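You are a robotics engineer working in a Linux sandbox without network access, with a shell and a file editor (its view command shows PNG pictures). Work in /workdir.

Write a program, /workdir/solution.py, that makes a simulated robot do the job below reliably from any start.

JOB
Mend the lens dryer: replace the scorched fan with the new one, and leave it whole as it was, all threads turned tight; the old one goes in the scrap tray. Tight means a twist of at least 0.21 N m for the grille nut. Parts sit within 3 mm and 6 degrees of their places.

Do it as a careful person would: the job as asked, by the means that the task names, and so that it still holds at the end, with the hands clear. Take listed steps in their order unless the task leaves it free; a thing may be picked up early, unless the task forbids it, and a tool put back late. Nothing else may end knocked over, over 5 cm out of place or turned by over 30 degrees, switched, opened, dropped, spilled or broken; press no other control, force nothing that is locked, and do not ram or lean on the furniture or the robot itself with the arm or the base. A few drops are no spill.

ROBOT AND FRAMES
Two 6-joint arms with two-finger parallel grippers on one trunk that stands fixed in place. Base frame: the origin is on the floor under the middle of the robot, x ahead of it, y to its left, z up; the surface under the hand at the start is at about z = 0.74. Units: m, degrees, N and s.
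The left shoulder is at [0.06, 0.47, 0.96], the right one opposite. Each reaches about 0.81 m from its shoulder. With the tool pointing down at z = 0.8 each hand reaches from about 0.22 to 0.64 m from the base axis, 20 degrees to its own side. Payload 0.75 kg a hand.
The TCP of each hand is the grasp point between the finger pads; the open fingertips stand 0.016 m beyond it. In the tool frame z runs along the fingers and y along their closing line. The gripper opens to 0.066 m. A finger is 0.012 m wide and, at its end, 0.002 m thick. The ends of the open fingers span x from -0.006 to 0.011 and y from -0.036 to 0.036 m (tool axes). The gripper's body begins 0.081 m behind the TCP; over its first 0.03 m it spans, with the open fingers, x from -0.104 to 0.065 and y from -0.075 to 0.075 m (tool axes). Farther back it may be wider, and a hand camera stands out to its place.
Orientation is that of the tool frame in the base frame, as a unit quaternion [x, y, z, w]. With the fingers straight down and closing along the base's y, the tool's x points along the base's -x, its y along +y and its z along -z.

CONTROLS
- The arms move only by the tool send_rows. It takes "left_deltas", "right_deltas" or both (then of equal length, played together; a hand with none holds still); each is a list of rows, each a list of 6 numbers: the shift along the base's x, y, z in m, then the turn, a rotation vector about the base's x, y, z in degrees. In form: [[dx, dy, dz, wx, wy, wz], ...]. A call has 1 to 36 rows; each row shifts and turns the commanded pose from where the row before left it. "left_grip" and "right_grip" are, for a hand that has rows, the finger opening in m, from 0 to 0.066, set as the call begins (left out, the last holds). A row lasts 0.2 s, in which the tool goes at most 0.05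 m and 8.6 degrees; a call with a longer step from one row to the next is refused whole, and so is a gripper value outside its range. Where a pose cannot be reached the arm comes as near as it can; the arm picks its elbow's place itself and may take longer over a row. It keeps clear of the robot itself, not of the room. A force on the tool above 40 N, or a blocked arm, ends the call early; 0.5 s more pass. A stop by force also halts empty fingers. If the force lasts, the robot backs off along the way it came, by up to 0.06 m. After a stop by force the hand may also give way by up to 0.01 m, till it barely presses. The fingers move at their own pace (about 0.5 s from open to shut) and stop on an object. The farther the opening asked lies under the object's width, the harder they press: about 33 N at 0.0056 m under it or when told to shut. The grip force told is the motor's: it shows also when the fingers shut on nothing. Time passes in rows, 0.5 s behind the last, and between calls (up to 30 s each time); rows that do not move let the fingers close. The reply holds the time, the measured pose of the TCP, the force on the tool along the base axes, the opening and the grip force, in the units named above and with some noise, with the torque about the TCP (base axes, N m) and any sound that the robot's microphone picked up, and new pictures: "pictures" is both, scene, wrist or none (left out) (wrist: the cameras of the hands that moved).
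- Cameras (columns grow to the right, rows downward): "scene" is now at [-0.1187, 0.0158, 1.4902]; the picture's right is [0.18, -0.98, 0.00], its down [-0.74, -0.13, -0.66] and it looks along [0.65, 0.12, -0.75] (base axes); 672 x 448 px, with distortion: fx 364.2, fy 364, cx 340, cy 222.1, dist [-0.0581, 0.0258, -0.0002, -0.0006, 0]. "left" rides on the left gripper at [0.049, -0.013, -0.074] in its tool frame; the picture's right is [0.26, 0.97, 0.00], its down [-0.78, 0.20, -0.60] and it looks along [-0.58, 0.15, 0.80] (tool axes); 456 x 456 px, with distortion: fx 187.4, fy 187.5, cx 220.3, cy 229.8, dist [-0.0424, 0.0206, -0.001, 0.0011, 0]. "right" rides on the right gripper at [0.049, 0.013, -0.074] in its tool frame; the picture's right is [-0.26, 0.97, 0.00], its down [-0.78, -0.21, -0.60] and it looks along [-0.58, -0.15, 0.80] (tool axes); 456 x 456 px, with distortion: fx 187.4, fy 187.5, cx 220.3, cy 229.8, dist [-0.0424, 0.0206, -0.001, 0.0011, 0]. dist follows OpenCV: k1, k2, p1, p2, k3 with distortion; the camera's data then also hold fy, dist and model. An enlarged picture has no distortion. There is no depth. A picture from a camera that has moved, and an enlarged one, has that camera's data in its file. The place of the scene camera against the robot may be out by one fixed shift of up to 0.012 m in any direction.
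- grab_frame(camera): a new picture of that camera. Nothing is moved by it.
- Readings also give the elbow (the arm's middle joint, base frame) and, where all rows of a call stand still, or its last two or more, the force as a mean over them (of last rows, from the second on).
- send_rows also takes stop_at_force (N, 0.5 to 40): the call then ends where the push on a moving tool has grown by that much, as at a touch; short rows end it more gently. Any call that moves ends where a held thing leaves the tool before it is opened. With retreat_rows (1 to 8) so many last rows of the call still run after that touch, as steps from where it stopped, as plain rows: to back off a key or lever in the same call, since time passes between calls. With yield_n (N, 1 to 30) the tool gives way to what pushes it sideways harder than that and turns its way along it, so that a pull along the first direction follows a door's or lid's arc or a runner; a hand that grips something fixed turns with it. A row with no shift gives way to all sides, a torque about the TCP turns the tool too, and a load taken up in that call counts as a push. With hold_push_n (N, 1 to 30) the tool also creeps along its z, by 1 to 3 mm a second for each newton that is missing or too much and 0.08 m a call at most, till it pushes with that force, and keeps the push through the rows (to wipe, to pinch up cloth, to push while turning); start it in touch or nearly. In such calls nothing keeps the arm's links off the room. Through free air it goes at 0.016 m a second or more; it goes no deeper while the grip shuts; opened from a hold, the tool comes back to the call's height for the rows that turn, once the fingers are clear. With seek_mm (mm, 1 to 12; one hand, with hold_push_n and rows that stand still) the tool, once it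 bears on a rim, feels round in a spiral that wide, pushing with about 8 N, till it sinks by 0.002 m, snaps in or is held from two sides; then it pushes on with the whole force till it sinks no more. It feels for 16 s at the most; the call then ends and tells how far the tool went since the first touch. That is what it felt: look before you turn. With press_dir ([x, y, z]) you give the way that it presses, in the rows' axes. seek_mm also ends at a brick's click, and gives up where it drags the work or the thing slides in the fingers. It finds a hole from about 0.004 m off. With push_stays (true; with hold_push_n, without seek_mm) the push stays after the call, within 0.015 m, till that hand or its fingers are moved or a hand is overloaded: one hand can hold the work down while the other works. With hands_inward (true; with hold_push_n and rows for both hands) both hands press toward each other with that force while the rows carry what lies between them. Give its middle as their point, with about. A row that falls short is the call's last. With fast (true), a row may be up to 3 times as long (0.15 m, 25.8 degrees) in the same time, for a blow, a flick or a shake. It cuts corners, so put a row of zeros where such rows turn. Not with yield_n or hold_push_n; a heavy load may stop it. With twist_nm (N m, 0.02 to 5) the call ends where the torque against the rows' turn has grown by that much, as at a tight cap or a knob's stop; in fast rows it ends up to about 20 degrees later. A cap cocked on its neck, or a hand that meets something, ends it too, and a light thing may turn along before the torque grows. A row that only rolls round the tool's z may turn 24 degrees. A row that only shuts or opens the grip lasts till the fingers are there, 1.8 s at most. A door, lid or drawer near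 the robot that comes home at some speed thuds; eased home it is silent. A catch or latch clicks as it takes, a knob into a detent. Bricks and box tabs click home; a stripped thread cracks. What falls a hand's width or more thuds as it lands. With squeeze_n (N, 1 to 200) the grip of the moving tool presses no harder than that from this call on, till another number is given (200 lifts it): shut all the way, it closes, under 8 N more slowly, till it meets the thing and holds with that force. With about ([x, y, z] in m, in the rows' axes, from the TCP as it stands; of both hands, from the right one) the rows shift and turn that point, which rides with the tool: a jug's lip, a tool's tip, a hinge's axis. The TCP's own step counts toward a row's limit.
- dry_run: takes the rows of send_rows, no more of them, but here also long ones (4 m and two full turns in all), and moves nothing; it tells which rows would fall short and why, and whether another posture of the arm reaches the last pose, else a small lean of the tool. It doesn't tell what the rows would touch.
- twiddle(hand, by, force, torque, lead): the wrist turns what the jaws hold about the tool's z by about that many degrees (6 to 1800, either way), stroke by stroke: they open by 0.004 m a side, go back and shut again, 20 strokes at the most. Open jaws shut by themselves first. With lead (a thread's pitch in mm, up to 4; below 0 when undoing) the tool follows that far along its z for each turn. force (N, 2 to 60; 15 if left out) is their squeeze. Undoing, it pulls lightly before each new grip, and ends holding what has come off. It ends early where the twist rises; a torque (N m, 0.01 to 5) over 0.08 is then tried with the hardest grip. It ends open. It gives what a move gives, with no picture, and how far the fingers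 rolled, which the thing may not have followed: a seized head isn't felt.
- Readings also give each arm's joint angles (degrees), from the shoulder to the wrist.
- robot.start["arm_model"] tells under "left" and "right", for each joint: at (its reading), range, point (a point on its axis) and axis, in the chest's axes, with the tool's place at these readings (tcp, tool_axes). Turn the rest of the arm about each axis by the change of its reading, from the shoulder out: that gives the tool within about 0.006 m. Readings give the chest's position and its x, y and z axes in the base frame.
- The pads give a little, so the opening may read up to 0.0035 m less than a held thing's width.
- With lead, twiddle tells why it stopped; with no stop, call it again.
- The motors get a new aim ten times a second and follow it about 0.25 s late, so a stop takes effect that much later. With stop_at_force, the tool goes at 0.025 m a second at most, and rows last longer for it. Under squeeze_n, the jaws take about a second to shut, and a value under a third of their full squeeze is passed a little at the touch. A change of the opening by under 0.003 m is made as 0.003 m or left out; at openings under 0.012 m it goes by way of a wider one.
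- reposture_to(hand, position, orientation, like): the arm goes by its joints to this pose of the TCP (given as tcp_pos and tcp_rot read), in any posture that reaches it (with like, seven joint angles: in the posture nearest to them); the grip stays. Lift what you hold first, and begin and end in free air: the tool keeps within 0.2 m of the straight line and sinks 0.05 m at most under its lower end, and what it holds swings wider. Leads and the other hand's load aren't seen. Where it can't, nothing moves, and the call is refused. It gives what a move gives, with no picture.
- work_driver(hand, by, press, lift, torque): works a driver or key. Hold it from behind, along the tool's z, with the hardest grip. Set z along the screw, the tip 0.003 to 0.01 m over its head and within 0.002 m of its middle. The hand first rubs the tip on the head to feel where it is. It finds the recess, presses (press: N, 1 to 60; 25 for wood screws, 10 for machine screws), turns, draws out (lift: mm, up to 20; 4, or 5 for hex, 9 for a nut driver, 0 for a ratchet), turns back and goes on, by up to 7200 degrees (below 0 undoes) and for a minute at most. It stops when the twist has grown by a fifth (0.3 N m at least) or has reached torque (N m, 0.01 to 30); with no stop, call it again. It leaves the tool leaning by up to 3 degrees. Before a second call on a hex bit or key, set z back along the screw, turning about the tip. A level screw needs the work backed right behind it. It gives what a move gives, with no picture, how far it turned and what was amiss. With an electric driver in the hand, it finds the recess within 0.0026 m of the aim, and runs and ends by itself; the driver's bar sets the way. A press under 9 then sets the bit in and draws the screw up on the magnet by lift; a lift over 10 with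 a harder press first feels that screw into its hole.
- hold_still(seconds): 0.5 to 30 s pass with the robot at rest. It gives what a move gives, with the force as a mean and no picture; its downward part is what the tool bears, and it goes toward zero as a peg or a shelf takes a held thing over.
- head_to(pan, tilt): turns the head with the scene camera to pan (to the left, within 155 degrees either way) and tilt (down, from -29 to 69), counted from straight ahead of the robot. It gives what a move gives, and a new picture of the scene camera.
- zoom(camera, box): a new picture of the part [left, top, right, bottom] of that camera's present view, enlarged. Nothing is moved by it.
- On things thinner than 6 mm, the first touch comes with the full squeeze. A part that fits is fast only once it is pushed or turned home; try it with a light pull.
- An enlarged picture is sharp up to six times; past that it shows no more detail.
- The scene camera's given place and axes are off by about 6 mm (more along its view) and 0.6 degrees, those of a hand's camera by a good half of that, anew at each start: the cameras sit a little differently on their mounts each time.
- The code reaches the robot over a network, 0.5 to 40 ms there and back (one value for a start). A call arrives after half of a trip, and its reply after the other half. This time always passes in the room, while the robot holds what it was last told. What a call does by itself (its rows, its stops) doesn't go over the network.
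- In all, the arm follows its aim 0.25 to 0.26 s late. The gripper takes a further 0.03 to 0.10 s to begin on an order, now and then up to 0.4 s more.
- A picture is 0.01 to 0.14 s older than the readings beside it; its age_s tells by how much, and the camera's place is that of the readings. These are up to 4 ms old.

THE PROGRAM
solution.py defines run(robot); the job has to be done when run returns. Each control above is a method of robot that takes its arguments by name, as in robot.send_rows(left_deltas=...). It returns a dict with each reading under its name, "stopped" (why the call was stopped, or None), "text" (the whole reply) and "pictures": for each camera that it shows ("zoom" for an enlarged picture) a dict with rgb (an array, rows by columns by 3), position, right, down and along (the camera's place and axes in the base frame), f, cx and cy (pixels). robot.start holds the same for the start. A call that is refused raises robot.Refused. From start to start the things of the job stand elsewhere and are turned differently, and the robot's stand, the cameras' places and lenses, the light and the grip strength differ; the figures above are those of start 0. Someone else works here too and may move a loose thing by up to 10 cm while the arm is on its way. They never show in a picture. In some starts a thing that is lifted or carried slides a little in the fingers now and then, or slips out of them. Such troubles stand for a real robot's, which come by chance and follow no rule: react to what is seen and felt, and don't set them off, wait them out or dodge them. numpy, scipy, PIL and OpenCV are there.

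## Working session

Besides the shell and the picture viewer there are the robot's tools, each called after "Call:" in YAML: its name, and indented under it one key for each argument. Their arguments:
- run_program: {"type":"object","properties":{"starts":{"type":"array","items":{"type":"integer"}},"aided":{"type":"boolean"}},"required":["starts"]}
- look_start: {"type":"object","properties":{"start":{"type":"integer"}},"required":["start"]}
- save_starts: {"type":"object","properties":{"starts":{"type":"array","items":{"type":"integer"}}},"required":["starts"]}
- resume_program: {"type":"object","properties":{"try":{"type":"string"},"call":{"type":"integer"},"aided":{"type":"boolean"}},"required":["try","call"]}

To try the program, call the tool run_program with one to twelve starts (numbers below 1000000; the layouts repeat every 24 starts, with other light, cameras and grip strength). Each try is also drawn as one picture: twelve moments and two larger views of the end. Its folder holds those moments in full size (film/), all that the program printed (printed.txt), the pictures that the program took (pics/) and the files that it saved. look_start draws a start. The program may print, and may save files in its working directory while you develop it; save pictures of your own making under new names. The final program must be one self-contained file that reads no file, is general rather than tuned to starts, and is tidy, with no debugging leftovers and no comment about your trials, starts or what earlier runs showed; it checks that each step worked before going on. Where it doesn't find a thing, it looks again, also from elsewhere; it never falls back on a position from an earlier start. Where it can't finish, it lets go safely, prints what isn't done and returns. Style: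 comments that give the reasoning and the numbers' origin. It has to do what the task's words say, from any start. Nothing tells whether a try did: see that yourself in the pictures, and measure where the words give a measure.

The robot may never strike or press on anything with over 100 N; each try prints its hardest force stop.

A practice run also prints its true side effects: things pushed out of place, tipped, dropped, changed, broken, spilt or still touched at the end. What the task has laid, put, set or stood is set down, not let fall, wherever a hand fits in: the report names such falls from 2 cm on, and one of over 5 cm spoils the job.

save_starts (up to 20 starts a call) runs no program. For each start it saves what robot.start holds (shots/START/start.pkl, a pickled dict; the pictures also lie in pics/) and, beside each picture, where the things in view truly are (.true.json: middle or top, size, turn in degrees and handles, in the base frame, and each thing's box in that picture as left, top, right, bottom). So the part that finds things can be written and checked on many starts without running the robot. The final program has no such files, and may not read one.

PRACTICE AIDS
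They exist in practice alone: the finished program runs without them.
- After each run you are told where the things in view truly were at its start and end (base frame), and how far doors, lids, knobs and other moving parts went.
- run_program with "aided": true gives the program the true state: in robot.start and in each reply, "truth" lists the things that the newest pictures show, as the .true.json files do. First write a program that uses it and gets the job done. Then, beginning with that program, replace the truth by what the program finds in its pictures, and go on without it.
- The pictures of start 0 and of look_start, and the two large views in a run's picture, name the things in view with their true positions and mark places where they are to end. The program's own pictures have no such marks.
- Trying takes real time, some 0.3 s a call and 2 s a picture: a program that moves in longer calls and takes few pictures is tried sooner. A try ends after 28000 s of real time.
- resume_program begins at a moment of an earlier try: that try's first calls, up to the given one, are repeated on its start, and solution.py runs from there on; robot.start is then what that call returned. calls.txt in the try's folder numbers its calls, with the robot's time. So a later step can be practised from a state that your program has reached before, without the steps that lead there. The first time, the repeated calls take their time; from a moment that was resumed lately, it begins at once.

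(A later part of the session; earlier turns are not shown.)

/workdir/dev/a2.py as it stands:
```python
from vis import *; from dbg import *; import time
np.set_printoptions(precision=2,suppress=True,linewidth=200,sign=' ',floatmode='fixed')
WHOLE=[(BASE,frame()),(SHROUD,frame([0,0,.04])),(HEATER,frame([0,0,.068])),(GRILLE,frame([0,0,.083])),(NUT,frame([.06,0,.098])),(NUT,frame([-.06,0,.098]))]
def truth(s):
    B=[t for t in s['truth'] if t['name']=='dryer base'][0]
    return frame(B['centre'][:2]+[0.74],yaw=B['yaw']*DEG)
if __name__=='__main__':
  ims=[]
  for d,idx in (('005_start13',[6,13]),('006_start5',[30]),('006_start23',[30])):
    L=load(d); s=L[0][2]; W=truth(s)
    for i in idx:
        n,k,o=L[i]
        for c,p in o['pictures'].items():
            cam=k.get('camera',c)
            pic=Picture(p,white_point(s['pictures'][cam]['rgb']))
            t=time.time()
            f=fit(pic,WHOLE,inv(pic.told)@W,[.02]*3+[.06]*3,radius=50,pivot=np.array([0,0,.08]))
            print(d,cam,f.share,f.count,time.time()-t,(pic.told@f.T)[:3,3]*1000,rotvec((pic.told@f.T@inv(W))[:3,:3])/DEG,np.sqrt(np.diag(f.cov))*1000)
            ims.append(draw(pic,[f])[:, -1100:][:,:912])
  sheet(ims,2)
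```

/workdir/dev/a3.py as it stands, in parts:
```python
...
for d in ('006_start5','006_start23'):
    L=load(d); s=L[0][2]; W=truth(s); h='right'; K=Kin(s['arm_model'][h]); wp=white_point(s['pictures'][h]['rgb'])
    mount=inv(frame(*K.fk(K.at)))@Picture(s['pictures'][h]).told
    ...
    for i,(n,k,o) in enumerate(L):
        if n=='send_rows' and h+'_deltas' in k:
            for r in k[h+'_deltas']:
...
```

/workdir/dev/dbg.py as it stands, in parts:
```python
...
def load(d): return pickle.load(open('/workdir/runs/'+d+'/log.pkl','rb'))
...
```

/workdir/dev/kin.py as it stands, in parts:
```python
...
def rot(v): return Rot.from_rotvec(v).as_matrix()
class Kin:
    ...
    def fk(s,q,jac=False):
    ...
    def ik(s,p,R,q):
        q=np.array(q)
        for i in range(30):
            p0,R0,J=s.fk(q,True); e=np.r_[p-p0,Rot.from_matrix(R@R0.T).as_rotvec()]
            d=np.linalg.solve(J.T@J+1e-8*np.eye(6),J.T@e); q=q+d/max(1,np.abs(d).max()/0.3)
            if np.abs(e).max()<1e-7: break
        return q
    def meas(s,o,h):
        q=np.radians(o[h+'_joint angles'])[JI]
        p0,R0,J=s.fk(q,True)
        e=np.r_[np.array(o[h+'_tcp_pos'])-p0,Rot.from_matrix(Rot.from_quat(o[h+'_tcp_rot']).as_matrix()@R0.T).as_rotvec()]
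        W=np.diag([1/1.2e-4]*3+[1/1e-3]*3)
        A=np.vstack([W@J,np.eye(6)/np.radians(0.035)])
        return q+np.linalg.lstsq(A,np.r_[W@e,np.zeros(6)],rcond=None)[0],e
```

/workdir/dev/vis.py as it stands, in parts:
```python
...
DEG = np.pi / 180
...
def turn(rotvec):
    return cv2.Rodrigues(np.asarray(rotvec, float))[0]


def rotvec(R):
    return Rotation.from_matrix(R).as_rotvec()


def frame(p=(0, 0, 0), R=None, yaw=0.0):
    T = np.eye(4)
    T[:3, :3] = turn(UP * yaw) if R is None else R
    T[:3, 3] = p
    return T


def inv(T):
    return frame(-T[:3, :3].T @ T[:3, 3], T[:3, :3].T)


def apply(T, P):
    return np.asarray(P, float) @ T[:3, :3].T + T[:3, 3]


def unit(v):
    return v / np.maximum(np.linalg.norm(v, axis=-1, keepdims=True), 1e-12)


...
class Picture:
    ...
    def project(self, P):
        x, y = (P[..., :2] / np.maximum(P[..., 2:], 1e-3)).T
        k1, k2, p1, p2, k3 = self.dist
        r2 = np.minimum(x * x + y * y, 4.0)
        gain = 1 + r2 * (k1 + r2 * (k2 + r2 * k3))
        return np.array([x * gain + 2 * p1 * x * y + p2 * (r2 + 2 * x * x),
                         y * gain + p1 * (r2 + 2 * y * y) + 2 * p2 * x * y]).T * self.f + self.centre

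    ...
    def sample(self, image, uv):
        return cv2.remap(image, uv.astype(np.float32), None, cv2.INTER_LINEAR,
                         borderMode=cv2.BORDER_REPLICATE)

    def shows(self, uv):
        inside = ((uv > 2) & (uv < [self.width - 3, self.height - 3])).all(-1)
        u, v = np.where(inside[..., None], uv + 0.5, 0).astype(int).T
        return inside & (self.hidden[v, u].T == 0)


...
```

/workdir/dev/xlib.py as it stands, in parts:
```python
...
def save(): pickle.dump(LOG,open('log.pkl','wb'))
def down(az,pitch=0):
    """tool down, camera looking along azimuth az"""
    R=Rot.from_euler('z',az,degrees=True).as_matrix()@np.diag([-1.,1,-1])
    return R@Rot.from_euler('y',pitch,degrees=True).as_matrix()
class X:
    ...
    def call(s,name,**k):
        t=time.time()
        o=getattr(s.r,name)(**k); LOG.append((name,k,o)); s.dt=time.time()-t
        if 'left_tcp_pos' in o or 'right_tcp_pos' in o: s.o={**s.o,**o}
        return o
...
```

View /workdir/dev/m.png

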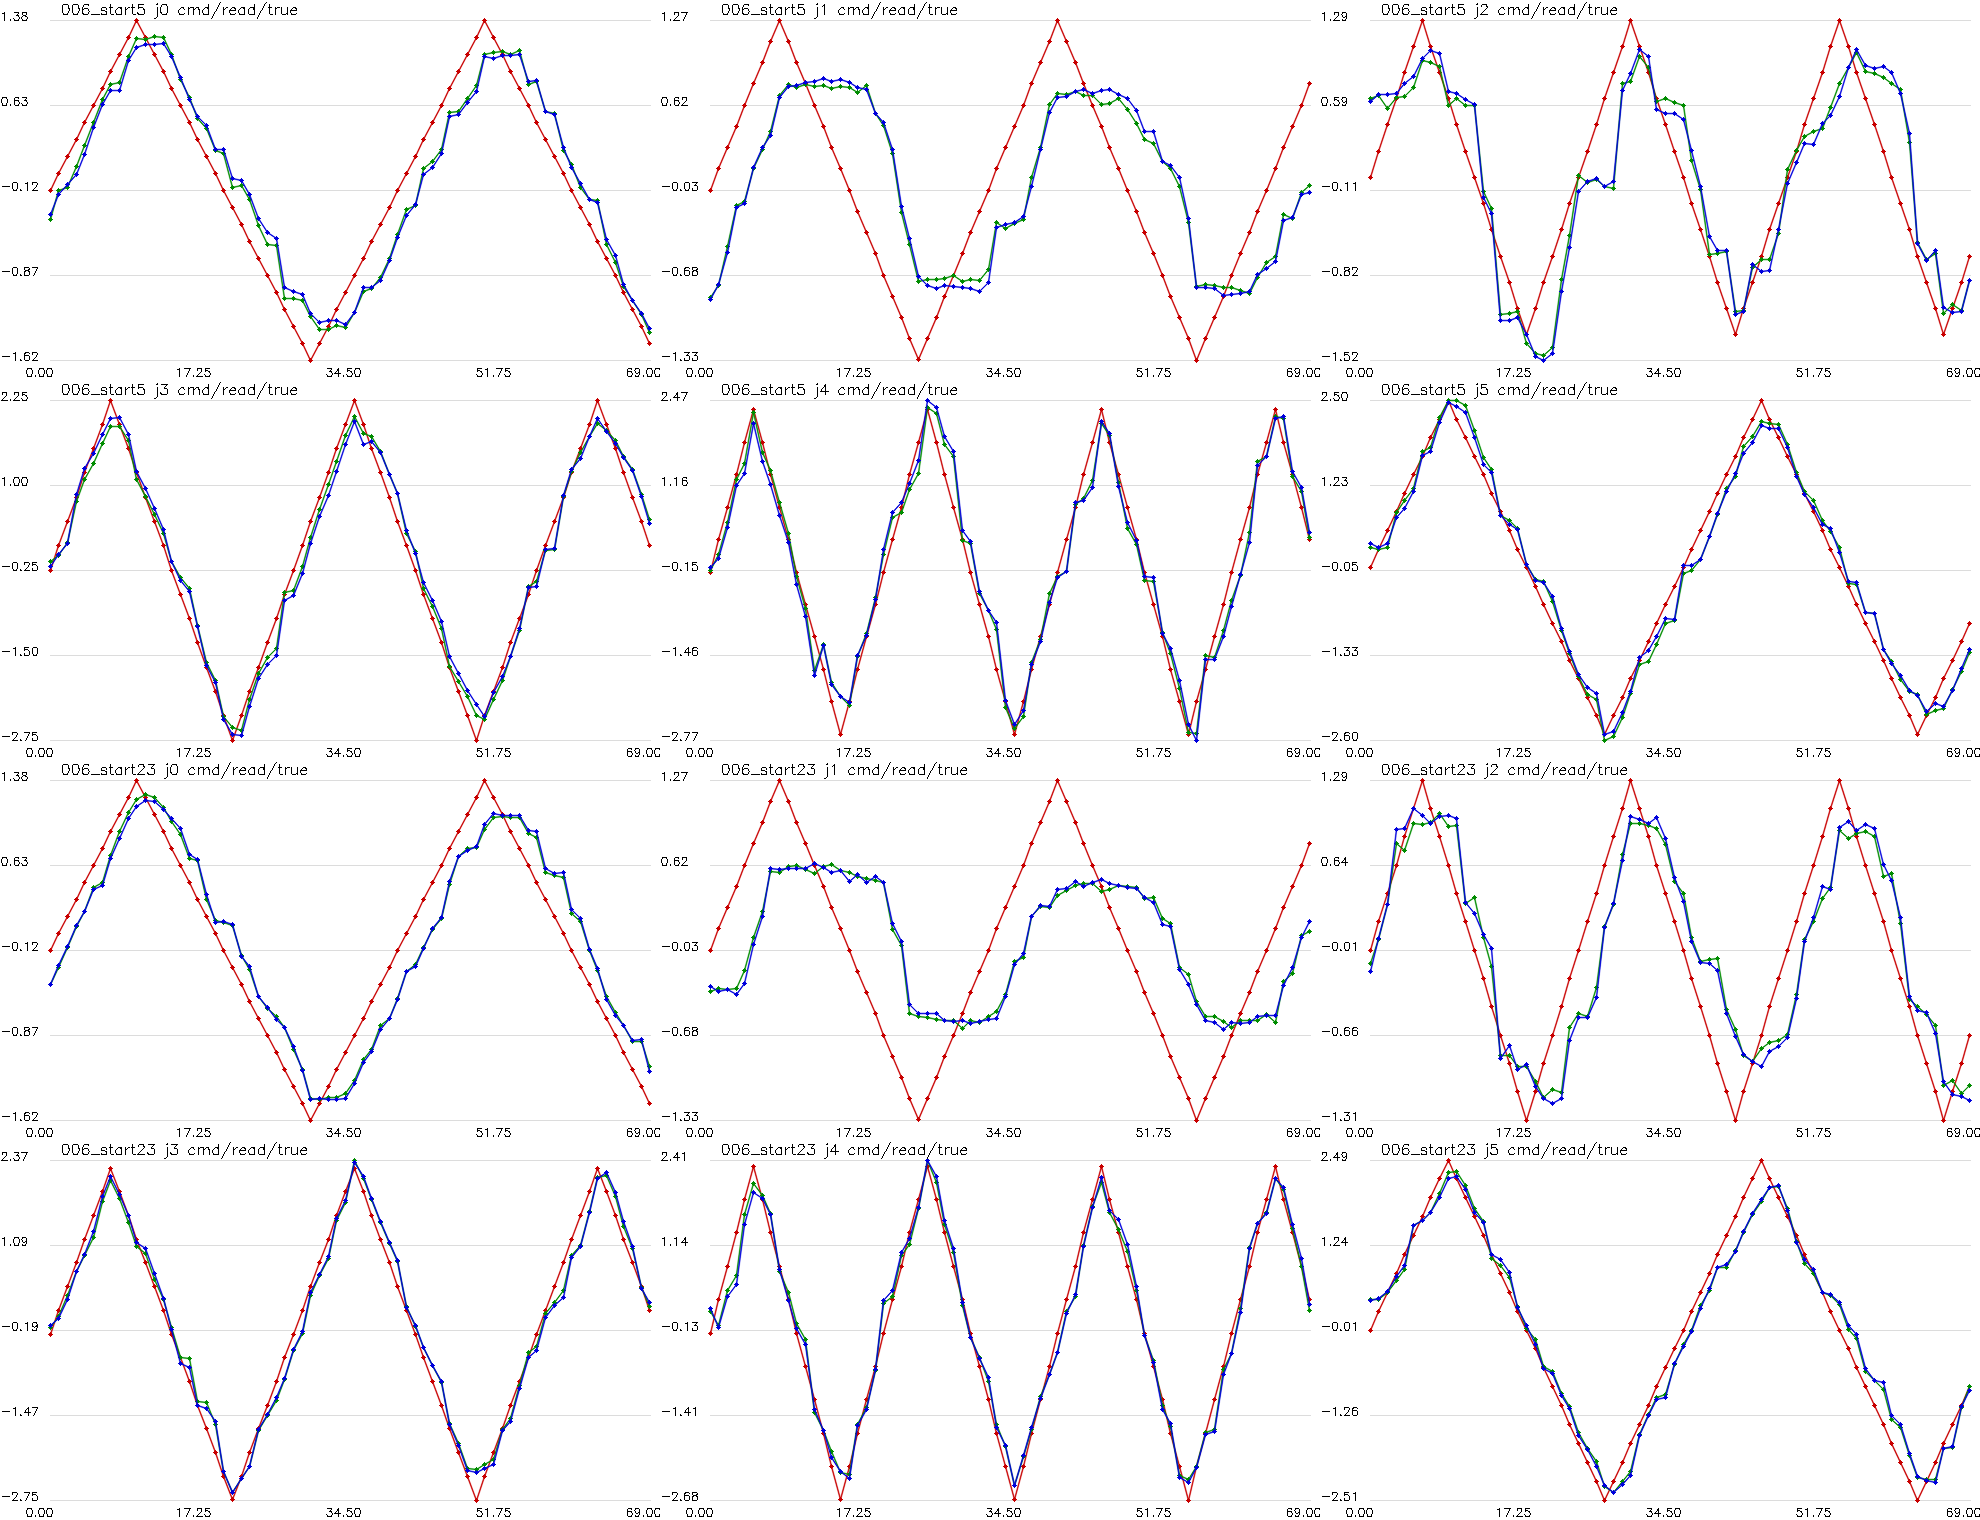

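```bash
cd /workdir/dev; cat > a4.py <<'E'
from a2 import *; from kin import Kin,rot
from scipy.optimize import least_squares
D=[]
for d in ('006_start5','006_start23'):
    L=load(d); s=L[0][2]
    for h in ('left','right'):
        K=Kin(s['arm_model'][h]); mount=inv(frame(*K.fk(K.at)))@Picture(s['pictures'][h]).told
        print(h,mount[:3,3]*1000,rotvec(mount[:3,:3])/DEG)
        pics=[]
        for i,(n,k,o) in enumerate(L[:24]):
            if n=='send_rows' and h+'_grip' in k:
                pics+=[(Picture(o['pictures'][h]),o[h+'_width']),(Picture(L[i+1][2]['pictures']['zoom']),o[h+'_width'])]
        D.append((h,mount,pics))
h,mount,pics=D[3]
def tri(obs):
    f=lambda p:np.concatenate([pics[0][0].project(apply(inv(mount),np.array([[p[0],sg*(p[1]+w/2),p[2]]])))[0]-uv for sg,w,uv in obs])
    r=least_squares(f,[0,0,0.]); print(r.x*1000,r.fun); return r.x
t1=tri([(-1,.066,(157,200)),(-1,.018,(198,189)),(1,.066,(281,169)),(1,.018,(233,181))])
t2=tri([(-1,.066,(164,215)),(-1,.018,(204,205)),(1,.066,(282,188)),(1,.018,(237,199))])
b=tri([(-1,.066,(133,372)),(-1,.018,(194,368)),(1,.066,(370,352)),(1,.018,(283,350))])
c=tri([(-1,.066,(66,256)),(-1,.018,(125,242)),(1,.045,(388,187)),(1,.018,(327,199))])
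tri([(1,.029,(420,178)),(1,.018,(378,187))])
tri([(1,.066,(445,440)),(1,.018,(322,450)),(-1,.018,(174,440))])
def lines(V,w):
    out=[]
    for sg in (-1,1):
        for a,b_,n in ((0,1,30),(2,3,10),(3,4,40)):
            t=np.linspace(0.12 if n==10 else 0.05,0.88,n)[:,None]
            P=V[a]+(V[b_]-V[a])*t; P2=V[a]+(V[b_]-V[a])*(t+0.01)
            out.append(np.stack([(P+[0,w/2,0])*[1,sg,1],(P2+[0,w/2,0])*[1,sg,1]],1))
    return np.vstack(out),np.repeat([-1,1],80)
V=np.array([c,t1+[0,.0015,0],t1,t2,b]); x=np.r_[V.ravel(),np.zeros(24)]
def cam(x,i): return inv(frame(D[i][1][:3,3]+x[15+6*i:18+6*i],turn(x[18+6*i:21+6*i])@D[i][1][:3,:3]))
for R in (30,14,8,4,3):
    obs=[]
    for i,(h,m,pics) in enumerate(D):
        for pic,w in pics:
            P,sg=lines(x[:15].reshape(5,3),w); u=pic.project(apply(cam(x,i),P[:,0])); t=unit(pic.project(apply(cam(x,i),P[:,1]))-u)
            n=np.c_[-t[:,1],t[:,0]]*sg[:,None]
            s_=np.arange(-R,R+1); g=pic.sample(pic.smooth,u[:,None]+s_[:,None]*n[:,None]).sum(-1); g=g[:,2:]-g[:,:-2]
            k=np.clip(g.argmax(1),1,g.shape[1]-2); r=np.arange(len(k)); a,b_,c_=g[r,k-1],g[r,k],g[r,k+1]
            off=s_[k+1]+np.clip((a-c_)/(2*(a-2*b_+c_)-1e-9),-1,1); ok=(b_>40)&pic.shows(u)&pic.shows(u+off[:,None]*n)
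            obs.append((i,pic,w,u+off[:,None]*n,n,ok))
    def res(x):
        V=x[:15].reshape(5,3)
        r=[(((pic.project(apply(cam(x,i),lines(V,w)[0][:,0]))-u)*n).sum(1))[ok] for i,pic,w,u,n,ok in obs]
        return np.r_[np.concatenate(r),x[15:]*np.tile([30]*3+[100]*3,4),(V[1:4,2]-0.016)*1e5,(V[2,0]+V[3,0])*1e5,(V[0,2]+0.020)*1e4,(V[4,2]+0.04)*1e4]
    r=least_squares(res,x,loss='soft_l1',x_scale=1e-3); x=r.x
    print(R,np.median(np.abs(r.fun)),len(r.fun))
print(x[:15].reshape(5,3)*1000); print(x[15:].reshape(4,6)*([1000]*3+[1/DEG]*3))
E
python3 a4.py
```

```text
left [ 47.69 -11.81 -73.93] [-31.21 -24.02  72.48]
right [ 48.77  12.65 -74.02] [-25.74 -33.40 100.84]
left [ 47.77 -12.19 -73.89] [-31.14 -23.97  72.44]
right [ 48.79  12.71 -73.85] [-25.66 -33.34 100.78]
[ 11.18   0.61  18.61] [-0.27  0.01 -0.19  0.54 -0.75  0.03  0.18 -0.34]
[  1.42   0.36  17.62] [ 0.19  0.37 -0.27  0.96 -0.36 -0.30 -0.26 -0.82]
[-21.24   6.33 -51.14] [-1.64 -0.71 -0.50 -2.14 -2.73 -3.46  2.01  7.01]
[ 11.17  33.29 -16.86] [  0.55   0.01 -10.81   3.59 -12.52   1.47   5.85  -1.21]
[ 31.89  23.54 -48.05] [-0.03 -0.13  0.03  0.13]
[-23.02  10.21 -68.32] [  0.06   5.87  -0.06 -10.25   1.37   2.95]
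30 0.1817415967684166 4943
14 0.1352364127921431 5540
8 0.129369215202429 5179
4 0.12185345897044597 4878
3 0.12528990873108964 5489
[[ 14.73  17.65 -20.00]
 [  7.61   1.96  16.00]
 [  2.23  -0.11  16.00]
 [ -2.23  -0.09  16.00]
 [-22.60   5.59 -40.00]]
[[-6.33 -0.27  4.04 -0.13  0.04 -0.53]
 [-4.27 -0.04 -0.82  0.08  0.20 -0.05]
 [ 1.99 -1.58 -4.09 -0.03 -0.18 -0.03]
 [-3.34 -0.60 -0.75  0.15  0.01  0.17]]
```

```bash
cd /workdir; cat > dev/e3.py <<'E'
def run(robot):
    x=X(robot); s=robot.start
    B=[t for t in s['truth'] if t['name']=='dryer base'][0]
    c=np.array(B['centre']); yaw=B['yaw']; ax=np.array([np.cos(np.radians(yaw)),np.sin(np.radians(yaw)),0])
    K={h:Kin(s['arm_model'][h]) for h in ('left','right')}
    Q={h:K[h].at-np.radians([0,0.5,0.5,0,0,0]) for h in K}
    def qrows(h,qs,**k):
        rows=[]
        for q in qs:
            p0,R0=K[h].fk(Q[h]); p,R=K[h].fk(q); Q[h]=q
            rows.append([float(v) for v in np.r_[p-p0,Rot.from_matrix(R@R0.T).as_rotvec(degrees=True)]])
        k[h+'_deltas']=rows
        o=x.call('send_rows',**k)
        ex=[l for l in o['text'].split('\n') if not l.startswith(('left','right','time','chest','head'))]
        if ex: print(o['time'],ex)
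        return o
    def go(h,p,R,**k):
        q=K[h].ik(np.array(p),R,Q[h]); q0=Q[h]; n=int(np.clip(np.abs(np.degrees(q-q0)).max()/3.5,8,34))
        return qrows(h,[q0+(q-q0)*i/n for i in range(1,n+1)],**k)
    rng=np.random.default_rng(int(abs(yaw)))
    go('left',[0.3,0.38,1.0],down(-20))
    for h,sg in (('right',-1),('left',1)):
        sh=np.array([0.06,0.47*sg,0])
        for i in range(12):
            while True:
                p=np.array([rng.uniform(0.22,0.48),c[1]+sg*rng.uniform(0.0,0.28),rng.uniform(0.8,0.98)])
                dist=np.linalg.norm((p-c)[:2])
                if np.linalg.norm(p+[0,0,0.2-0.96]-sh)<0.585 and (p[2]>0.92 or dist>0.19): break
            az=np.degrees(np.arctan2(c[1]-p[1]-0.03*sg,c[0]-p[0]))+rng.uniform(-8,8)
            go(h,p,down(az)); q=Q[h]; d=np.radians([1.5,-1.8,-1.5,1.5,1.5,1.5])
            qrows(h,[q+d*k for k in (0.5,1,1,.8,.6,.4,.2,0)],pictures='wrist')
            qrows(h,[q-d*k for k in (0.5,1,1,.8,.6,.4,.2,0)])
            qrows(h,[q+d*k*0.7 for k in (1,1,-.85,-.85,.7,.7,-.55,-.55,.4,.4,-.3,-.3,.2,-.1,0)])
            p[2]=max(p[2],0.93); go(h,p,down(az))
        go(h,[0.3,0.38*sg,1.0],down(-20*sg))
    save()
E
cat dev/kin.py dev/xlib.py dev/e3.py > solution.py
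```

```text
(no output)
```

Call:
run_program:
  starts: [1,12]
  aided: true

```text
start 1: the program ran to its end; ended at 324 s after 123 calls; force stops 0; side effects: none; picture: runs/007_start1/film.png
truly, at the start (base frame, m): dryer base middle [0.383, -0.014, 0.795], turned -78.0 degrees; new fan middle [0.449, -0.264, 0.752], turned 122.0 degrees; fan shroud middle [0.383, -0.014, 0.794], turned -78.0 degrees; heater plate middle [0.383, -0.014, 0.815], turned -78.0 degrees; top grille middle [0.383, -0.014, 0.83], turned -78.0 degrees; grille nut middle [0.371, 0.045, 0.845], turned -78.0 degrees; grille nut middle [0.396, -0.073, 0.845], turned -78.0 degrees; scrap top [0.497, 0.34, 0.744], turned -90.0 degrees; scrap tray middle [0.497, 0.34, 0.752], turned -90.0 degrees; leaflet middle [0.712, 0.03, 0.873], turned -86.0 degrees
truly, at the end (base frame, m): dryer base middle [0.383, -0.014, 0.795], turned -78.0 degrees; new fan middle [0.449, -0.264, 0.752], turned 122.0 degrees; fan shroud middle [0.383, -0.014, 0.794], turned -78.0 degrees; heater plate middle [0.383, -0.014, 0.815], turned -78.0 degrees; top grille middle [0.383, -0.014, 0.83], turned -78.0 degrees; grille nut middle [0.371, 0.045, 0.845], turned -78.0 degrees; grille nut middle [0.396, -0.073, 0.845], turned -78.0 degrees; scrap top [0.497, 0.34, 0.744], turned -90.0 degrees; scrap tray middle [0.497, 0.34, 0.752], turned -90.0 degrees; yellow show sunglasses left temple middle [0.37, -0.671, 0.767], turned to -0.0 degrees (shut 88.0, open 0.0); show sunglasses middle [0.297, -0.74, 0.762], turned -90.0 degrees
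truly, parts that move: yellow show sunglasses left temple turns from 88 (shut) to 0 (open) degrees: -0 at the start, -0 to -0 on the way, -0 at the end

start 12: the program ran to its end; ended at 317 s after 123 calls; force stops 0; side effects: none; picture: runs/007_start12/film.png
truly, at the start (base frame, m): dryer base middle [0.384, 0.031, 0.795], turned -126.0 degrees; new fan middle [0.301, -0.157, 0.752], turned 135.0 degrees; fan shroud middle [0.383, 0.031, 0.794], turned -126.0 degrees; heater plate middle [0.383, 0.031, 0.815], turned -126.0 degrees; top grille middle [0.383, 0.031, 0.83], turned -126.0 degrees; grille nut middle [0.419, 0.079, 0.845], turned -126.0 degrees; grille nut middle [0.348, -0.018, 0.845], turned -126.0 degrees; scrap top [0.497, 0.34, 0.744], turned -90.0 degrees; leaflet middle [0.695, 0.015, 0.873], turned -105.0 degrees; scrap tray middle [0.497, 0.34, 0.752], turned -90.0 degrees
truly, at the end (base frame, m): dryer base middle [0.384, 0.031, 0.795], turned -126.0 degrees; new fan middle [0.301, -0.157, 0.752], turned 135.0 degrees; fan shroud middle [0.383, 0.031, 0.794], turned -126.0 degrees; heater plate middle [0.383, 0.031, 0.815], turned -126.0 degrees; top grille middle [0.383, 0.031, 0.83], turned -126.0 degrees; grille nut middle [0.419, 0.079, 0.845], turned -126.0 degrees; grille nut middle [0.348, -0.018, 0.845], turned -126.0 degrees; scrap top [0.497, 0.34, 0.744], turned -90.0 degrees; scrap tray middle [0.497, 0.34, 0.752], turned -90.0 degrees; yellow show sunglasses left temple middle [0.37, -0.671, 0.767], turned to -0.0 degrees (shut 88.0, open 0.0); show sunglasses middle [0.297, -0.74, 0.762], turned -90.0 degrees
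truly, parts that move: yellow show sunglasses left temple turns from 88 (shut) to 0 (open) degrees: -0 at the start, -0 to -0 on the way, -0 at the end
```

```bash
cd /workdir/dev; cat > a5.py <<'E'
from a2 import *; from kin import Kin,rot
from scipy.optimize import least_squares
def points(K,q):
    R=np.eye(3); t=np.zeros(3); A=[];P=[]
    for i in range(6):
        A.append(R@K.ax[i]); P.append(R@K.pt[i]+t)
        Ri=rot(K.ax[i]*(q[i]-K.at[i])); t=t+R@(K.pt[i]-Ri@K.pt[i]); R=R@Ri
    return np.array(A),np.array(P),R@K.tcp+t,R@K.R
def sag(K,q,x):
    A,P,tcp,R=points(K,q)
    ms=[(2,x[0],P[2]),(3,x[1],P[4]),(6,0.7,P[4]+R@[x[2],0,0.1])]
    tau=np.zeros(6)
    for upto,m,c in ms: tau[:upto]+=(np.cross(c-P,[0,0,-9.81*m])*A).sum(1)[:upto]
    return tau*np.r_[0,x[3:7],0]/100
D=[]
for d in ('007_start1','007_start12'):
    L=load(d); s=L[0][2]
    for h in ('left','right'):
        K=Kin(s['arm_model'][h]); dp=np.zeros(3); dR=np.eye(3); rec=[]
        for n,k,o in L[1:]:
            if h+'_deltas' in k:
                for r in k[h+'_deltas']: dp=dp+r[:3]; dR=rot(np.radians(r[3:]))@dR
                rec.append((dp,dR,K.meas(o,h)[0],'pictures' in k,np.r_[o[h+'_contact_force'],o[h+'_torque']]))
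        D.append((K,[(rec[i][0],rec[i][1],rec[i][2],rec[i+1][2],rec[i+2][2],rec[i][4],rec[i+1][4],rec[i+2][4]) for i in range(len(rec)) if rec[i][3]]))
def res(x,show=False):
    out=[]
    for i,(K,rec) in enumerate(D):
        p0,R0=K.fk(K.at+x[7+6*i:13+6*i])
        if show: print('init',x[7+6*i:13+6*i]/DEG,'sag',sag(K,K.at,x)/DEG,(p0-K.tcp)*1000,Rotation.from_matrix(R0).as_quat()*100)
        for dp,dR,qa,qb,qd,Fa,Fb,Fd in rec:
            q=(qa+qb)/2; qc=K.ik(p0+dp,dR@R0,q); e=q-qc-sag(K,q,x); out.append(e/DEG)
            if show: print(e/DEG,(qa-qb)/2/DEG,(qd-q)/DEG,(K.fk(qd)[0]-K.fk(q)[0])*1000,((Fa+Fb)/2)[:3])
    return np.concatenate(out)
r=least_squares(res,np.r_[0.8,0.5,-0.02,0.4,0.4,1.2,2.7,np.zeros(24)],x_scale=np.r_[np.ones(7),np.ones(24)*.01],max_nfev=8)
print(r.x[:7]*100); res(r.x,True)
E
python3 a5.py
```

```text
[  83.68  137.54    0.51   19.76   15.18   78.06  359.83]
init [-1.04 -1.11  0.97  0.24 -0.32 -1.89] sag [ 0.00  1.05  0.53 -0.01 -0.08  0.00] [ 2.51  7.23  2.86] [ 0.88 99.99  0.36 -0.62]
[ 0.63 -0.27 -0.91  0.93  1.06  0.96] [ 0.42 -0.54 -0.48 -0.10  0.10  0.39] [-0.10 -0.30  0.39 -0.11 -0.05  0.20] [-0.94  1.86  0.16] [ 0.25 -0.15 -0.65]
[ 0.69 -0.13 -0.95  0.63  0.62  1.30] [ 0.32 -0.58 -0.36  0.07 -0.01  0.25] [ 0.04 -0.15  0.01 -0.23 -0.08 -0.15] [ 0.61 -0.11  0.85] [ 0.00 -0.85 -0.85]
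[ 0.51 -0.10 -0.83  0.83  1.14  1.08] [ 0.52 -0.77 -0.28 -0.06 -0.04  0.69] [-0.01  0.07 -0.29 -0.05  0.06 -0.01] [ 1.28 -0.53  0.81] [ 0.35 -0.65 -0.65]
[ 0.32 -0.62 -0.90  0.07  0.16  0.77] [ 0.47 -0.44 -0.43  0.46  0.50  0.50] [-0.56  0.48  0.46 -0.31 -0.59 -0.49] [ 2.29  4.42 -4.59] [ 0.45 -1.20  3.40]
[-0.38  0.21  0.35 -0.02 -0.17 -0.44] [ 0.30 -0.68 -0.51  0.15  0.13  0.41] [-0.03 -0.12  0.06 -0.02  0.24 -0.02] [-0.26  1.06  0.65] [ 0.00 -0.45  0.00]
[-0.26  0.29  0.14 -0.20 -0.61 -0.52] [ 0.44 -0.61 -0.50  0.15  0.10  0.44] [ 0.06 -0.18 -0.17 -0.07  0.19  0.33] [ 0.40 -0.50  2.30] [ 0.25  0.00 -0.35]
[-0.40  0.26  0.06  0.04  0.06 -0.50] [ 0.37 -0.67 -0.41  0.14 -0.00  0.29] [ 0.13 -0.05  0.19 -0.24 -0.32  0.01] [-0.08 -0.23 -0.55] [ 0.25 -0.60 -1.20]
[-0.21  0.19  0.34 -0.28 -0.40 -0.49] [ 0.31 -0.46 -0.43  0.02  0.04  0.20] [-0.24  0.24 -0.14 -0.07  0.08 -0.11] [ 1.49  0.68 -0.74] [ 0.05 -0.60 -0.40]
[-0.25  0.04  0.42 -0.30 -0.50 -0.50] [ 0.40 -0.85 -0.23 -0.04 -0.11  0.35] [ 0.13 -0.05  0.18 -0.15 -0.22  0.07] [-0.44 -0.32 -0.51] [ 0.55 -0.35 -0.60]
[-0.34  0.14  0.41 -0.01 -0.28 -0.59] [ 0.34 -0.65 -0.50  0.11  0.07  0.44] [ 0.14 -0.04 -0.11 -0.00 -0.04  0.15] [-0.40 -1.23  0.77] [ 0.75 -0.20 -1.15]
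[-0.13 -0.15  0.63 -0.28 -0.56 -0.47] [ 0.44 -0.91 -0.20 -0.07 -0.04  0.28] [-0.15 -0.13 -0.23  0.04  0.34 -0.08] [ 0.67  0.96  2.33] [ 1.55 -2.05 -0.10]
[-0.21  0.03  0.54 -0.20 -0.36 -0.61] [ 0.26 -0.76 -0.34  0.30  0.01  0.15] [-0.06  0.06  0.17  0.06 -0.41  0.02] [ 0.67 -0.37 -1.42] [-0.10 -0.05 -0.55]
init [-0.07 -0.97 -0.53  0.11  0.13 -0.14] sag [ 0.00  1.23  0.52 -0.01 -0.07  0.00] [  0.95   0.92  10.63] [ -0.38 100.00   0.19  -0.02]
[ 0.01  0.04 -0.02  0.01  0.00  0.22] [ 0.37 -0.55 -0.46  0.12  0.06  0.31] [-0.24 -0.18  0.18  0.04 -0.01 -0.40] [ 0.05 -1.57  0.25] [-0.30  0.20 -1.25]
[ 0.04 -0.04  0.13 -0.11 -0.18  0.14] [ 0.29 -0.68 -0.34  0.10  0.00  0.19] [-0.12  0.05 -0.03  0.28 -0.05 -0.40] [ 0.14  0.28 -0.23] [ 0.35  0.30 -0.80]
[-0.02  0.09  0.03  0.02 -0.09 -0.10] [ 0.29 -0.50 -0.58  0.16  0.27  0.30] [-0.11 -0.44  0.24 -0.13  0.01 -0.11] [ 0.03 -1.59  1.43] [-0.25 -0.10 -0.95]
[-0.14  0.06  0.02  0.10 -0.10 -0.31] [ 0.27 -0.58 -0.38  0.25  0.05  0.30] [ 0.15 -0.06  0.07  0.05 -0.14  0.30] [-0.52  0.70  0.04] [-0.10  0.00 -0.75]
[-0.04  0.04 -0.02  0.02 -0.04 -0.06] [ 0.22 -0.56 -0.41  0.31  0.09  0.15] [ 0.26  0.20  0.13 -0.03  0.18  0.06] [-2.33  0.19 -1.69] [ 0.10  0.00 -1.25]
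[ 0.04 -0.12 -0.07  0.08  0.13  0.17] [ 0.27 -0.72 -0.37  0.27 -0.03  0.30] [ 0.10  0.03 -0.11 -0.03 -0.50 -0.10] [ 1.79  1.60  0.21] [ 1.05  1.05  0.10]
[ 0.02  0.08 -0.16  0.13  0.14  0.16] [ 0.34 -0.80 -0.31  0.16 -0.06  0.35] [ 0.14 -0.09  0.14 -0.25 -0.43 -0.04] [ 0.39  0.66 -0.14] [ 0.50  0.50 -0.50]
[ 0.18 -0.00 -0.20 -0.06  0.16  0.19] [ 0.30 -0.66 -0.29  0.16 -0.03  0.41] [-0.23  0.17 -0.02  0.22 -0.30 -0.40] [ 1.18  0.39 -0.95] [ 0.35  0.35  0.00]
[-0.02 -0.04  0.10 -0.00 -0.09 -0.27] [ 0.33 -0.72 -0.06  0.23 -0.21  0.35] [ 0.13  0.03 -0.35  0.02  0.23  0.25] [-0.17  1.32  1.54] [ 2.30  1.70  0.10]
[-0.03 -0.14  0.02  0.03  0.04  0.00] [ 0.15 -0.75 -0.28  0.20 -0.14  0.24] [ 0.09  0.16 -0.18 -0.15 -0.04 -0.13] [ 0.47  0.86 -0.32] [ 0.35  0.40 -0.60]
[ 0.07 -0.05 -0.09 -0.14 -0.02 -0.02] [ 0.32 -0.61 -0.47  0.08  0.04  0.33] [-0.02 -0.30  0.36  0.04  0.16 -0.02] [-1.88 -1.50  0.53] [ 0.85  0.10 -0.60]
[-0.12 -0.08 -0.02  0.07 -0.04 -0.13] [ 0.31 -0.51 -0.66  0.07  0.19  0.50] [ 0.09 -0.21  0.24 -0.16 -0.01 -0.17] [-0.73 -0.82  0.34] [ 0.05  0.80 -0.90]
init [ 0.03 -0.84 -0.44 -0.04  0.11  0.02] sag [ 0.00  0.92  0.53 -0.01 -0.08  0.00] [-0.69  0.72  7.63] [  0.08 100.00  -0.02   0.03]
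[-0.26  0.24 -0.12  0.25 -0.02 -0.44] [ 0.26 -0.62 -0.19  0.10 -0.05  0.24] [-0.05 -0.06 -0.09 -0.40  0.24  0.44] [ 0.67  0.85  0.55] [-0.50  0.60 -1.60]
[-0.12 -0.00  0.11  0.15 -0.06  0.05] [ 0.26 -0.64 -0.37  0.22  0.08  0.16] [-0.14  0.02  0.04 -0.07 -0.14 -0.04] [ 1.17  0.28 -0.34] [ 0.35  0.15 -0.40]
[-0.12  0.22 -0.25  0.12  0.08 -0.07] [ 0.30 -0.74 -0.31  0.23 -0.03  0.08] [ 0.15 -0.23  0.11 -0.18 -0.39 -0.02] [ 0.13 -1.21  1.43] [ 1.35 -1.20  0.15]
[ 0.11 -0.01 -0.04 -0.14  0.13  0.42] [ 0.30 -0.49 -0.30  0.24 -0.11  0.09] [ 0.12 -0.08  0.31  0.26 -0.13 -0.48] [-2.07  0.04 -0.73] [ 0.40 -0.90 -0.35]
[ 0.13  0.07 -0.08 -0.05  0.11  0.21] [ 0.33 -0.81 -0.12  0.20 -0.07  0.16] [-0.10 -0.01  0.42  0.09 -0.35 -0.12] [-0.50  1.02 -2.02] [ 0.30 -0.35 -0.60]
[ 0.04  0.15 -0.28 -0.02  0.22  0.10] [ 0.32 -0.60 -0.44  0.10  0.11  0.30] [-0.09 -0.16  0.16 -0.01 -0.38 -0.20] [ 0.94 -0.11  0.42] [-0.10 -0.35 -0.30]
[ 0.11 -0.12  0.16 -0.06 -0.07  0.09] [ 0.33 -0.62 -0.39  0.30  0.17  0.21] [-0.02  0.22  0.00 -0.12  0.12 -0.00] [-0.23  0.77 -1.43] [-0.10 -0.65 -0.25]
[ 0.01 -0.16  0.17  0.07  0.08 -0.01] [ 0.25 -0.69 -0.27  0.19 -0.08  0.15] [ 0.16  0.17 -0.18 -0.12  0.17  0.05] [-0.50 -0.70 -0.39] [ 0.55 -0.75 -0.20]
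[-0.11  0.03  0.09 -0.02 -0.07 -0.20] [ 0.24 -0.39 -0.44  0.14  0.16  0.14] [ 0.26 -0.12  0.07 -0.02  0.16  0.17] [-1.47 -0.46  0.34] [ 0.00  0.00 -0.30]
[ 0.02 -0.21  0.28 -0.14 -0.21  0.01] [ 0.40 -0.50 -0.37  0.04  0.21  0.44] [-0.00  0.10 -0.27 -0.03  0.18  0.05] [ 0.89 -0.50  0.59] [ 0.55 -0.75 -0.35]
[-0.02 -0.21  0.10 -0.02  0.03 -0.13] [ 0.28 -0.63 -0.39  0.17 -0.00  0.26] [ 0.08  0.28 -0.00  0.07 -0.30  0.19] [ 0.40 -0.99 -1.87] [ 0.10  0.20 -1.15]
[-0.05 -0.09  0.10  0.00 -0.12 -0.01] [ 0.34 -0.75 -0.26  0.05 -0.11  0.26] [ 0.21 -0.11  0.20 -0.16 -0.13 -0.04] [-1.05 -0.56 -0.17] [ 0.20 -0.05 -1.55]
init [-0.68  1.21 -4.16  0.50  2.04  2.02] sag [ 0.00  1.24  0.52 -0.01 -0.07  0.00] [  8.98   5.56  11.68] [ 2.14 99.98 -0.02 -0.45]
[ 0.42 -0.85 -0.42  0.29  0.03  0.43] [ 0.15 -0.27 -0.24  0.15  0.16  0.30] [-0.20  0.41  0.17 -0.26 -0.06 -0.19] [ 0.15 -2.59 -2.64] [-0.40  0.85  1.35]
[-0.05 -0.08  0.17 -0.15 -0.05 -0.11] [ 0.32 -0.80 -0.26  0.22 -0.10  0.26] [ 0.08 -0.19  0.25  0.17 -0.22  0.16] [-1.30  0.38  0.42] [ 0.40  1.10 -0.60]
[-0.13 -0.10  0.16  0.02 -0.32 -0.21] [ 0.23 -0.82  0.00  0.27 -0.13  0.14] [ 0.05  0.15  0.53 -0.07 -0.14 -0.13] [-0.89 -0.94 -4.15] [ 5.20  7.35  1.50]
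[ 0.01  0.14  0.12 -0.04 -0.20  0.08] [ 0.41 -0.64 -0.34  0.04 -0.14  0.40] [ 0.07 -0.15  0.26  0.03  0.15 -0.30] [-1.39 -1.41  0.06] [-0.65  0.30 -0.45]
[ 0.07  0.08  0.23 -0.04 -0.25  0.08] [ 0.27 -0.50 -0.45  0.15 -0.13  0.31] [-0.20  0.14  0.21 -0.04  0.17 -0.52] [-0.04 -2.56 -1.76] [ 0.10  0.60  0.05]
[-0.05  0.19  0.31  0.00 -0.22 -0.15] [ 0.26 -0.35 -0.56  0.16  0.15  0.15] [ 0.10 -0.08 -0.03 -0.07  0.14  0.04] [-0.50  0.06  0.64] [-0.10  0.15 -1.20]
[-0.08  0.11  0.06 -0.06 -0.10 -0.13] [ 0.22 -0.78 -0.41  0.32 -0.00  0.11] [ 0.14  0.09 -0.15  0.10  0.08  0.11] [-0.56  1.44 -0.11] [ 0.35  0.45 -0.55]
[-0.05  0.00  0.07  0.03  0.05 -0.13] [ 0.32 -0.80 -0.21  0.02 -0.06  0.13] [-0.02  0.14  0.83 -0.14 -0.05 -0.04] [-0.73 -2.84 -5.62] [-2.70 -3.65 -1.65]
[-0.06  0.12 -0.39 -0.01  0.31 -0.02] [ 0.40 -0.74 -0.44  0.01  0.05  0.24] [ 0.04  0.22  0.30 -0.09 -0.28 -0.05] [-0.16 -0.07 -3.73] [-0.80 -0.40 -0.80]
[-0.07  0.13 -0.13 -0.03  0.26 -0.01] [ 0.35 -0.73 -0.49  0.01  0.07  0.56] [-0.08 -0.41  0.40 -0.13 -0.06  0.05] [-0.03 -1.85  1.35] [ 0.45  0.50 -0.60]
[ 0.04  0.16 -0.18 -0.18  0.16  0.17] [ 0.31 -0.63 -0.39  0.06 -0.09  0.21] [-0.00 -0.14  0.41  0.03 -0.07  0.01] [-1.60 -1.28 -0.85] [ 1.20  0.60 -0.90]
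[-0.17  0.05 -0.01 -0.12 -0.04 -0.00] [ 0.40 -0.55 -0.57  0.09  0.15  0.30] [-0.05 -0.07  0.09  0.10 -0.02 -0.30] [-0.25 -0.31  0.01] [ 0.50 -0.05 -1.00]
```

```bash
cd /workdir; cat > dev/e4.py <<'E'
def run(robot):
    x=X(robot); s=robot.start
    K={h:Kin(s['arm_model'][h]) for h in ('left','right')}
    Q={h:K[h].ik(K[h].tcp+[0,0,0.008],down(0),K[h].at) for h in K}
    def qrows(h,qs,**k):
        rows=[]
        for q in qs:
            p0,R0=K[h].fk(Q[h]); p,R=K[h].fk(q); Q[h]=q
            rows.append([float(v) for v in np.r_[p-p0,Rot.from_matrix(R@R0.T).as_rotvec(degrees=True)]])
        k[h+'_deltas']=rows
        o=x.call('send_rows',**k)
        ex=[l for l in o['text'].split('\n') if not l.startswith(('left','right','time','chest','head'))]
        if ex: print(o['time'],ex)
        return o
    def go(h,p,R,**k):
        q=K[h].ik(np.array(p),R,Q[h]); q0=Q[h]; n=int(np.clip(np.abs(np.degrees(q-q0)).max()/3.5,8,34))
        return qrows(h,[q0+(q-q0)*i/n for i in range(1,n+1)],**k)
    go('left',[0.3,0.38,1.0],down(-20))
    h='right'
    go(h,[0.45,-0.15,0.88],down(40))
    q0=Q[h].copy(); m0=K[h].meas(x.o,h)[0]
    np.set_printoptions(precision=2,sign=' ',floatmode='fixed')
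    def step(j,d,n=1):
        q=Q[h].copy(); q[j]+=np.radians(d); o=qrows(h,[q]*n)
        print(j,'%5.2f'%np.degrees(Q[h]-q0)[j],np.degrees(K[h].meas(o,h)[0]-m0),(np.array(o[h+'_tcp_pos'])-K[h].fk(m0)[0])*1000,o[h+'_contact_force'],o[h+'_torque'])
    for i in range(4): step(0,0,3)
    for j in (4,3,0):
        for d in [0.08]*7+[-0.08]*12+[0.08]*5: step(j,d)
    for j in (1,2):
        for d in [0.15]*8+[-0.15]*14: step(j,d)
E
cat dev/kin.py dev/xlib.py dev/e4.py > solution.py
```

```text
(no output)
```

Call:
run_program:
  starts: [12]
  aided: true

```text
start 12: the program ran to its end; ended at 94 s after 122 calls; force stops 0; side effects: none; picture: runs/008_start12/film.png
truly, at the start (base frame, m): dryer base middle [0.384, 0.031, 0.795], turned -126.0 degrees; new fan middle [0.301, -0.157, 0.752], turned 135.0 degrees; fan shroud middle [0.383, 0.031, 0.794], turned -126.0 degrees; heater plate middle [0.383, 0.031, 0.815], turned -126.0 degrees; top grille middle [0.383, 0.031, 0.83], turned -126.0 degrees; grille nut middle [0.419, 0.079, 0.845], turned -126.0 degrees; grille nut middle [0.348, -0.018, 0.845], turned -126.0 degrees; scrap top [0.497, 0.34, 0.744], turned -90.0 degrees; leaflet middle [0.695, 0.015, 0.873], turned -105.0 degrees; scrap tray middle [0.497, 0.34, 0.752], turned -90.0 degrees
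truly, at the end (base frame, m): dryer base middle [0.384, 0.031, 0.795], turned -126.0 degrees; new fan middle [0.301, -0.157, 0.752], turned 135.0 degrees; fan shroud middle [0.383, 0.031, 0.794], turned -126.0 degrees; heater plate middle [0.383, 0.031, 0.815], turned -126.0 degrees; top grille middle [0.383, 0.031, 0.83], turned -126.0 degrees; grille nut middle [0.419, 0.079, 0.845], turned -126.0 degrees; grille nut middle [0.348, -0.018, 0.845], turned -126.0 degrees; scrap top [0.497, 0.34, 0.744], turned -90.0 degrees; leaflet middle [0.695, 0.015, 0.873], turned -105.0 degrees; scrap tray middle [0.497, 0.34, 0.752], turned -90.0 degrees
-0.75 [-0.23  1.17 -0.41 -0.00  0.31 -0.39] [ 0.70 -2.09 -8.19] [1.5, 2.3, -2.6] [-0.04, 0.02, 0.0]
1 -0.90 [-0.25  1.00 -0.40  0.01  0.38 -0.40] [ 0.80 -2.19 -6.79] [0.8, 1.7, -3.7] [-0.01, -0.11, -0.04]
2  0.15 [-0.21  0.88 -0.48  0.00  0.33 -0.39] [ 1.10 -1.49 -5.29] [5.8, 4.3, -1.8] [-0.08, 0.07, -0.02]
2  0.30 [-0.25  0.80 -0.45  0.02  0.13 -0.40] [ 1.70 -1.19 -4.79] [7.2, 6.1, -1.4] [-0.1, 0.05, -0.02]
2  0.45 [-0.24  0.70 -0.30  0.02 -0.01 -0.40] [ 1.60 -1.19 -4.69] [8.8, 7.1, -1.0] [-0.1, 0.0, -0.06]
2  0.60 [-0.26  0.62 -0.09  0.10  0.09 -0.41] [ 0.60 -1.99 -4.99] [4.4, 4.4, -2.4] [-0.03, -0.08, -0.02]
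2  0.75 [-0.26  0.60 -0.01  0.11  0.09 -0.41] [ 0.30 -2.19 -5.19] [8.4, 6.5, -0.3] [-0.1, 0.04, -0.02]
2  0.90 [-0.25  0.49  0.63  0.12 -0.36 -0.41] [-1.10 -3.09 -7.29] [8.3, 7.4, -0.9] [-0.04, 0.04, -0.02]
2  1.05 [-0.27  0.41  0.73  0.14  0.02 -0.38] [-2.40 -4.29 -7.09] [2.8, 1.6, -2.4] [-0.06, 0.02, -0.07]
2  1.20 [-0.26  0.40  0.83  0.15 -0.29 -0.38] [-2.00 -3.89 -7.49] [7.2, 6.3, -0.7] [-0.02, 0.12, 0.0]
2  1.05 [-0.26  0.39  0.83  0.15 -0.28 -0.38] [-2.10 -3.89 -7.39] [4.4, 4.1, -2.0] [0.06, 0.01, -0.02]
2  0.90 [-0.26  0.39  0.81  0.14  0.00 -0.38] [-2.70 -4.49 -7.29] [0.7, 1.6, -2.0] [0.05, -0.05, 0.0]
2  0.75 [-0.27  0.37  0.80  0.15  0.11 -0.38] [-2.90 -4.69 -7.09] [-1.2, 0.0, -2.0] [0.08, -0.04, -0.01]
2  0.60 [-0.28  0.37  0.78 -0.08  0.02 -0.40] [-1.90 -4.99 -6.89] [-0.9, -0.3, -1.8] [0.06, 0.03, 0.07]
2  0.45 [-0.28  0.34  0.72 -0.08  0.11 -0.40] [-1.90 -4.99 -6.49] [-1.2, -1.9, -4.1] [0.11, -0.06, 0.05]
2  0.30 [-0.27  0.34  0.53 -0.01  0.00 -0.40] [-1.10 -3.89 -5.59] [-0.4, 0.4, -2.1] [-0.1, 0.02, -0.05]
2  0.15 [-0.26  0.32  0.51 -0.01  0.00 -0.40] [-1.00 -3.69 -5.29] [-1.9, -1.7, -2.1] [0.01, -0.08, 0.01]
2  0.00 [-0.27  0.33  0.23 -0.00  0.02 -0.41] [ 0.10 -2.99 -3.99] [-0.3, -0.1, -2.7] [-0.11, 0.06, -0.03]
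2 -0.15 [-0.27  0.28 -0.10  0.01  0.12 -0.41] [ 1.20 -1.99 -1.89] [-2.3, -2.3, -3.4] [0.03, -0.08, -0.01]
2 -0.30 [-0.27  0.28 -0.20 -0.00  0.20 -0.40] [ 1.40 -1.89 -1.39] [-2.6, -2.7, -2.1] [-0.01, -0.12, -0.04]
2 -0.45 [-0.26  0.28 -0.38 -0.17  0.11 -0.39] [ 2.60 -1.49 -0.59] [-3.1, -2.1, -2.3] [0.0, 0.04, 0.02]
2 -0.60 [-0.26  0.25 -0.53 -0.18  0.10 -0.39] [ 3.40 -0.89  0.51] [-3.4, -2.1, -2.9] [0.09, -0.04, 0.05]
2 -0.75 [-0.27  0.23 -0.81  0.10  0.26 -0.41] [ 3.60  0.31  1.91] [-2.6, -1.9, -2.7] [-0.08, -0.03, -0.08]
2 -0.90 [-0.27  0.25 -0.89 -0.08  0.18 -0.40] [ 4.40  0.31  2.11] [-2.5, -2.6, -2.3] [-0.01, 0.12, -0.03]
```

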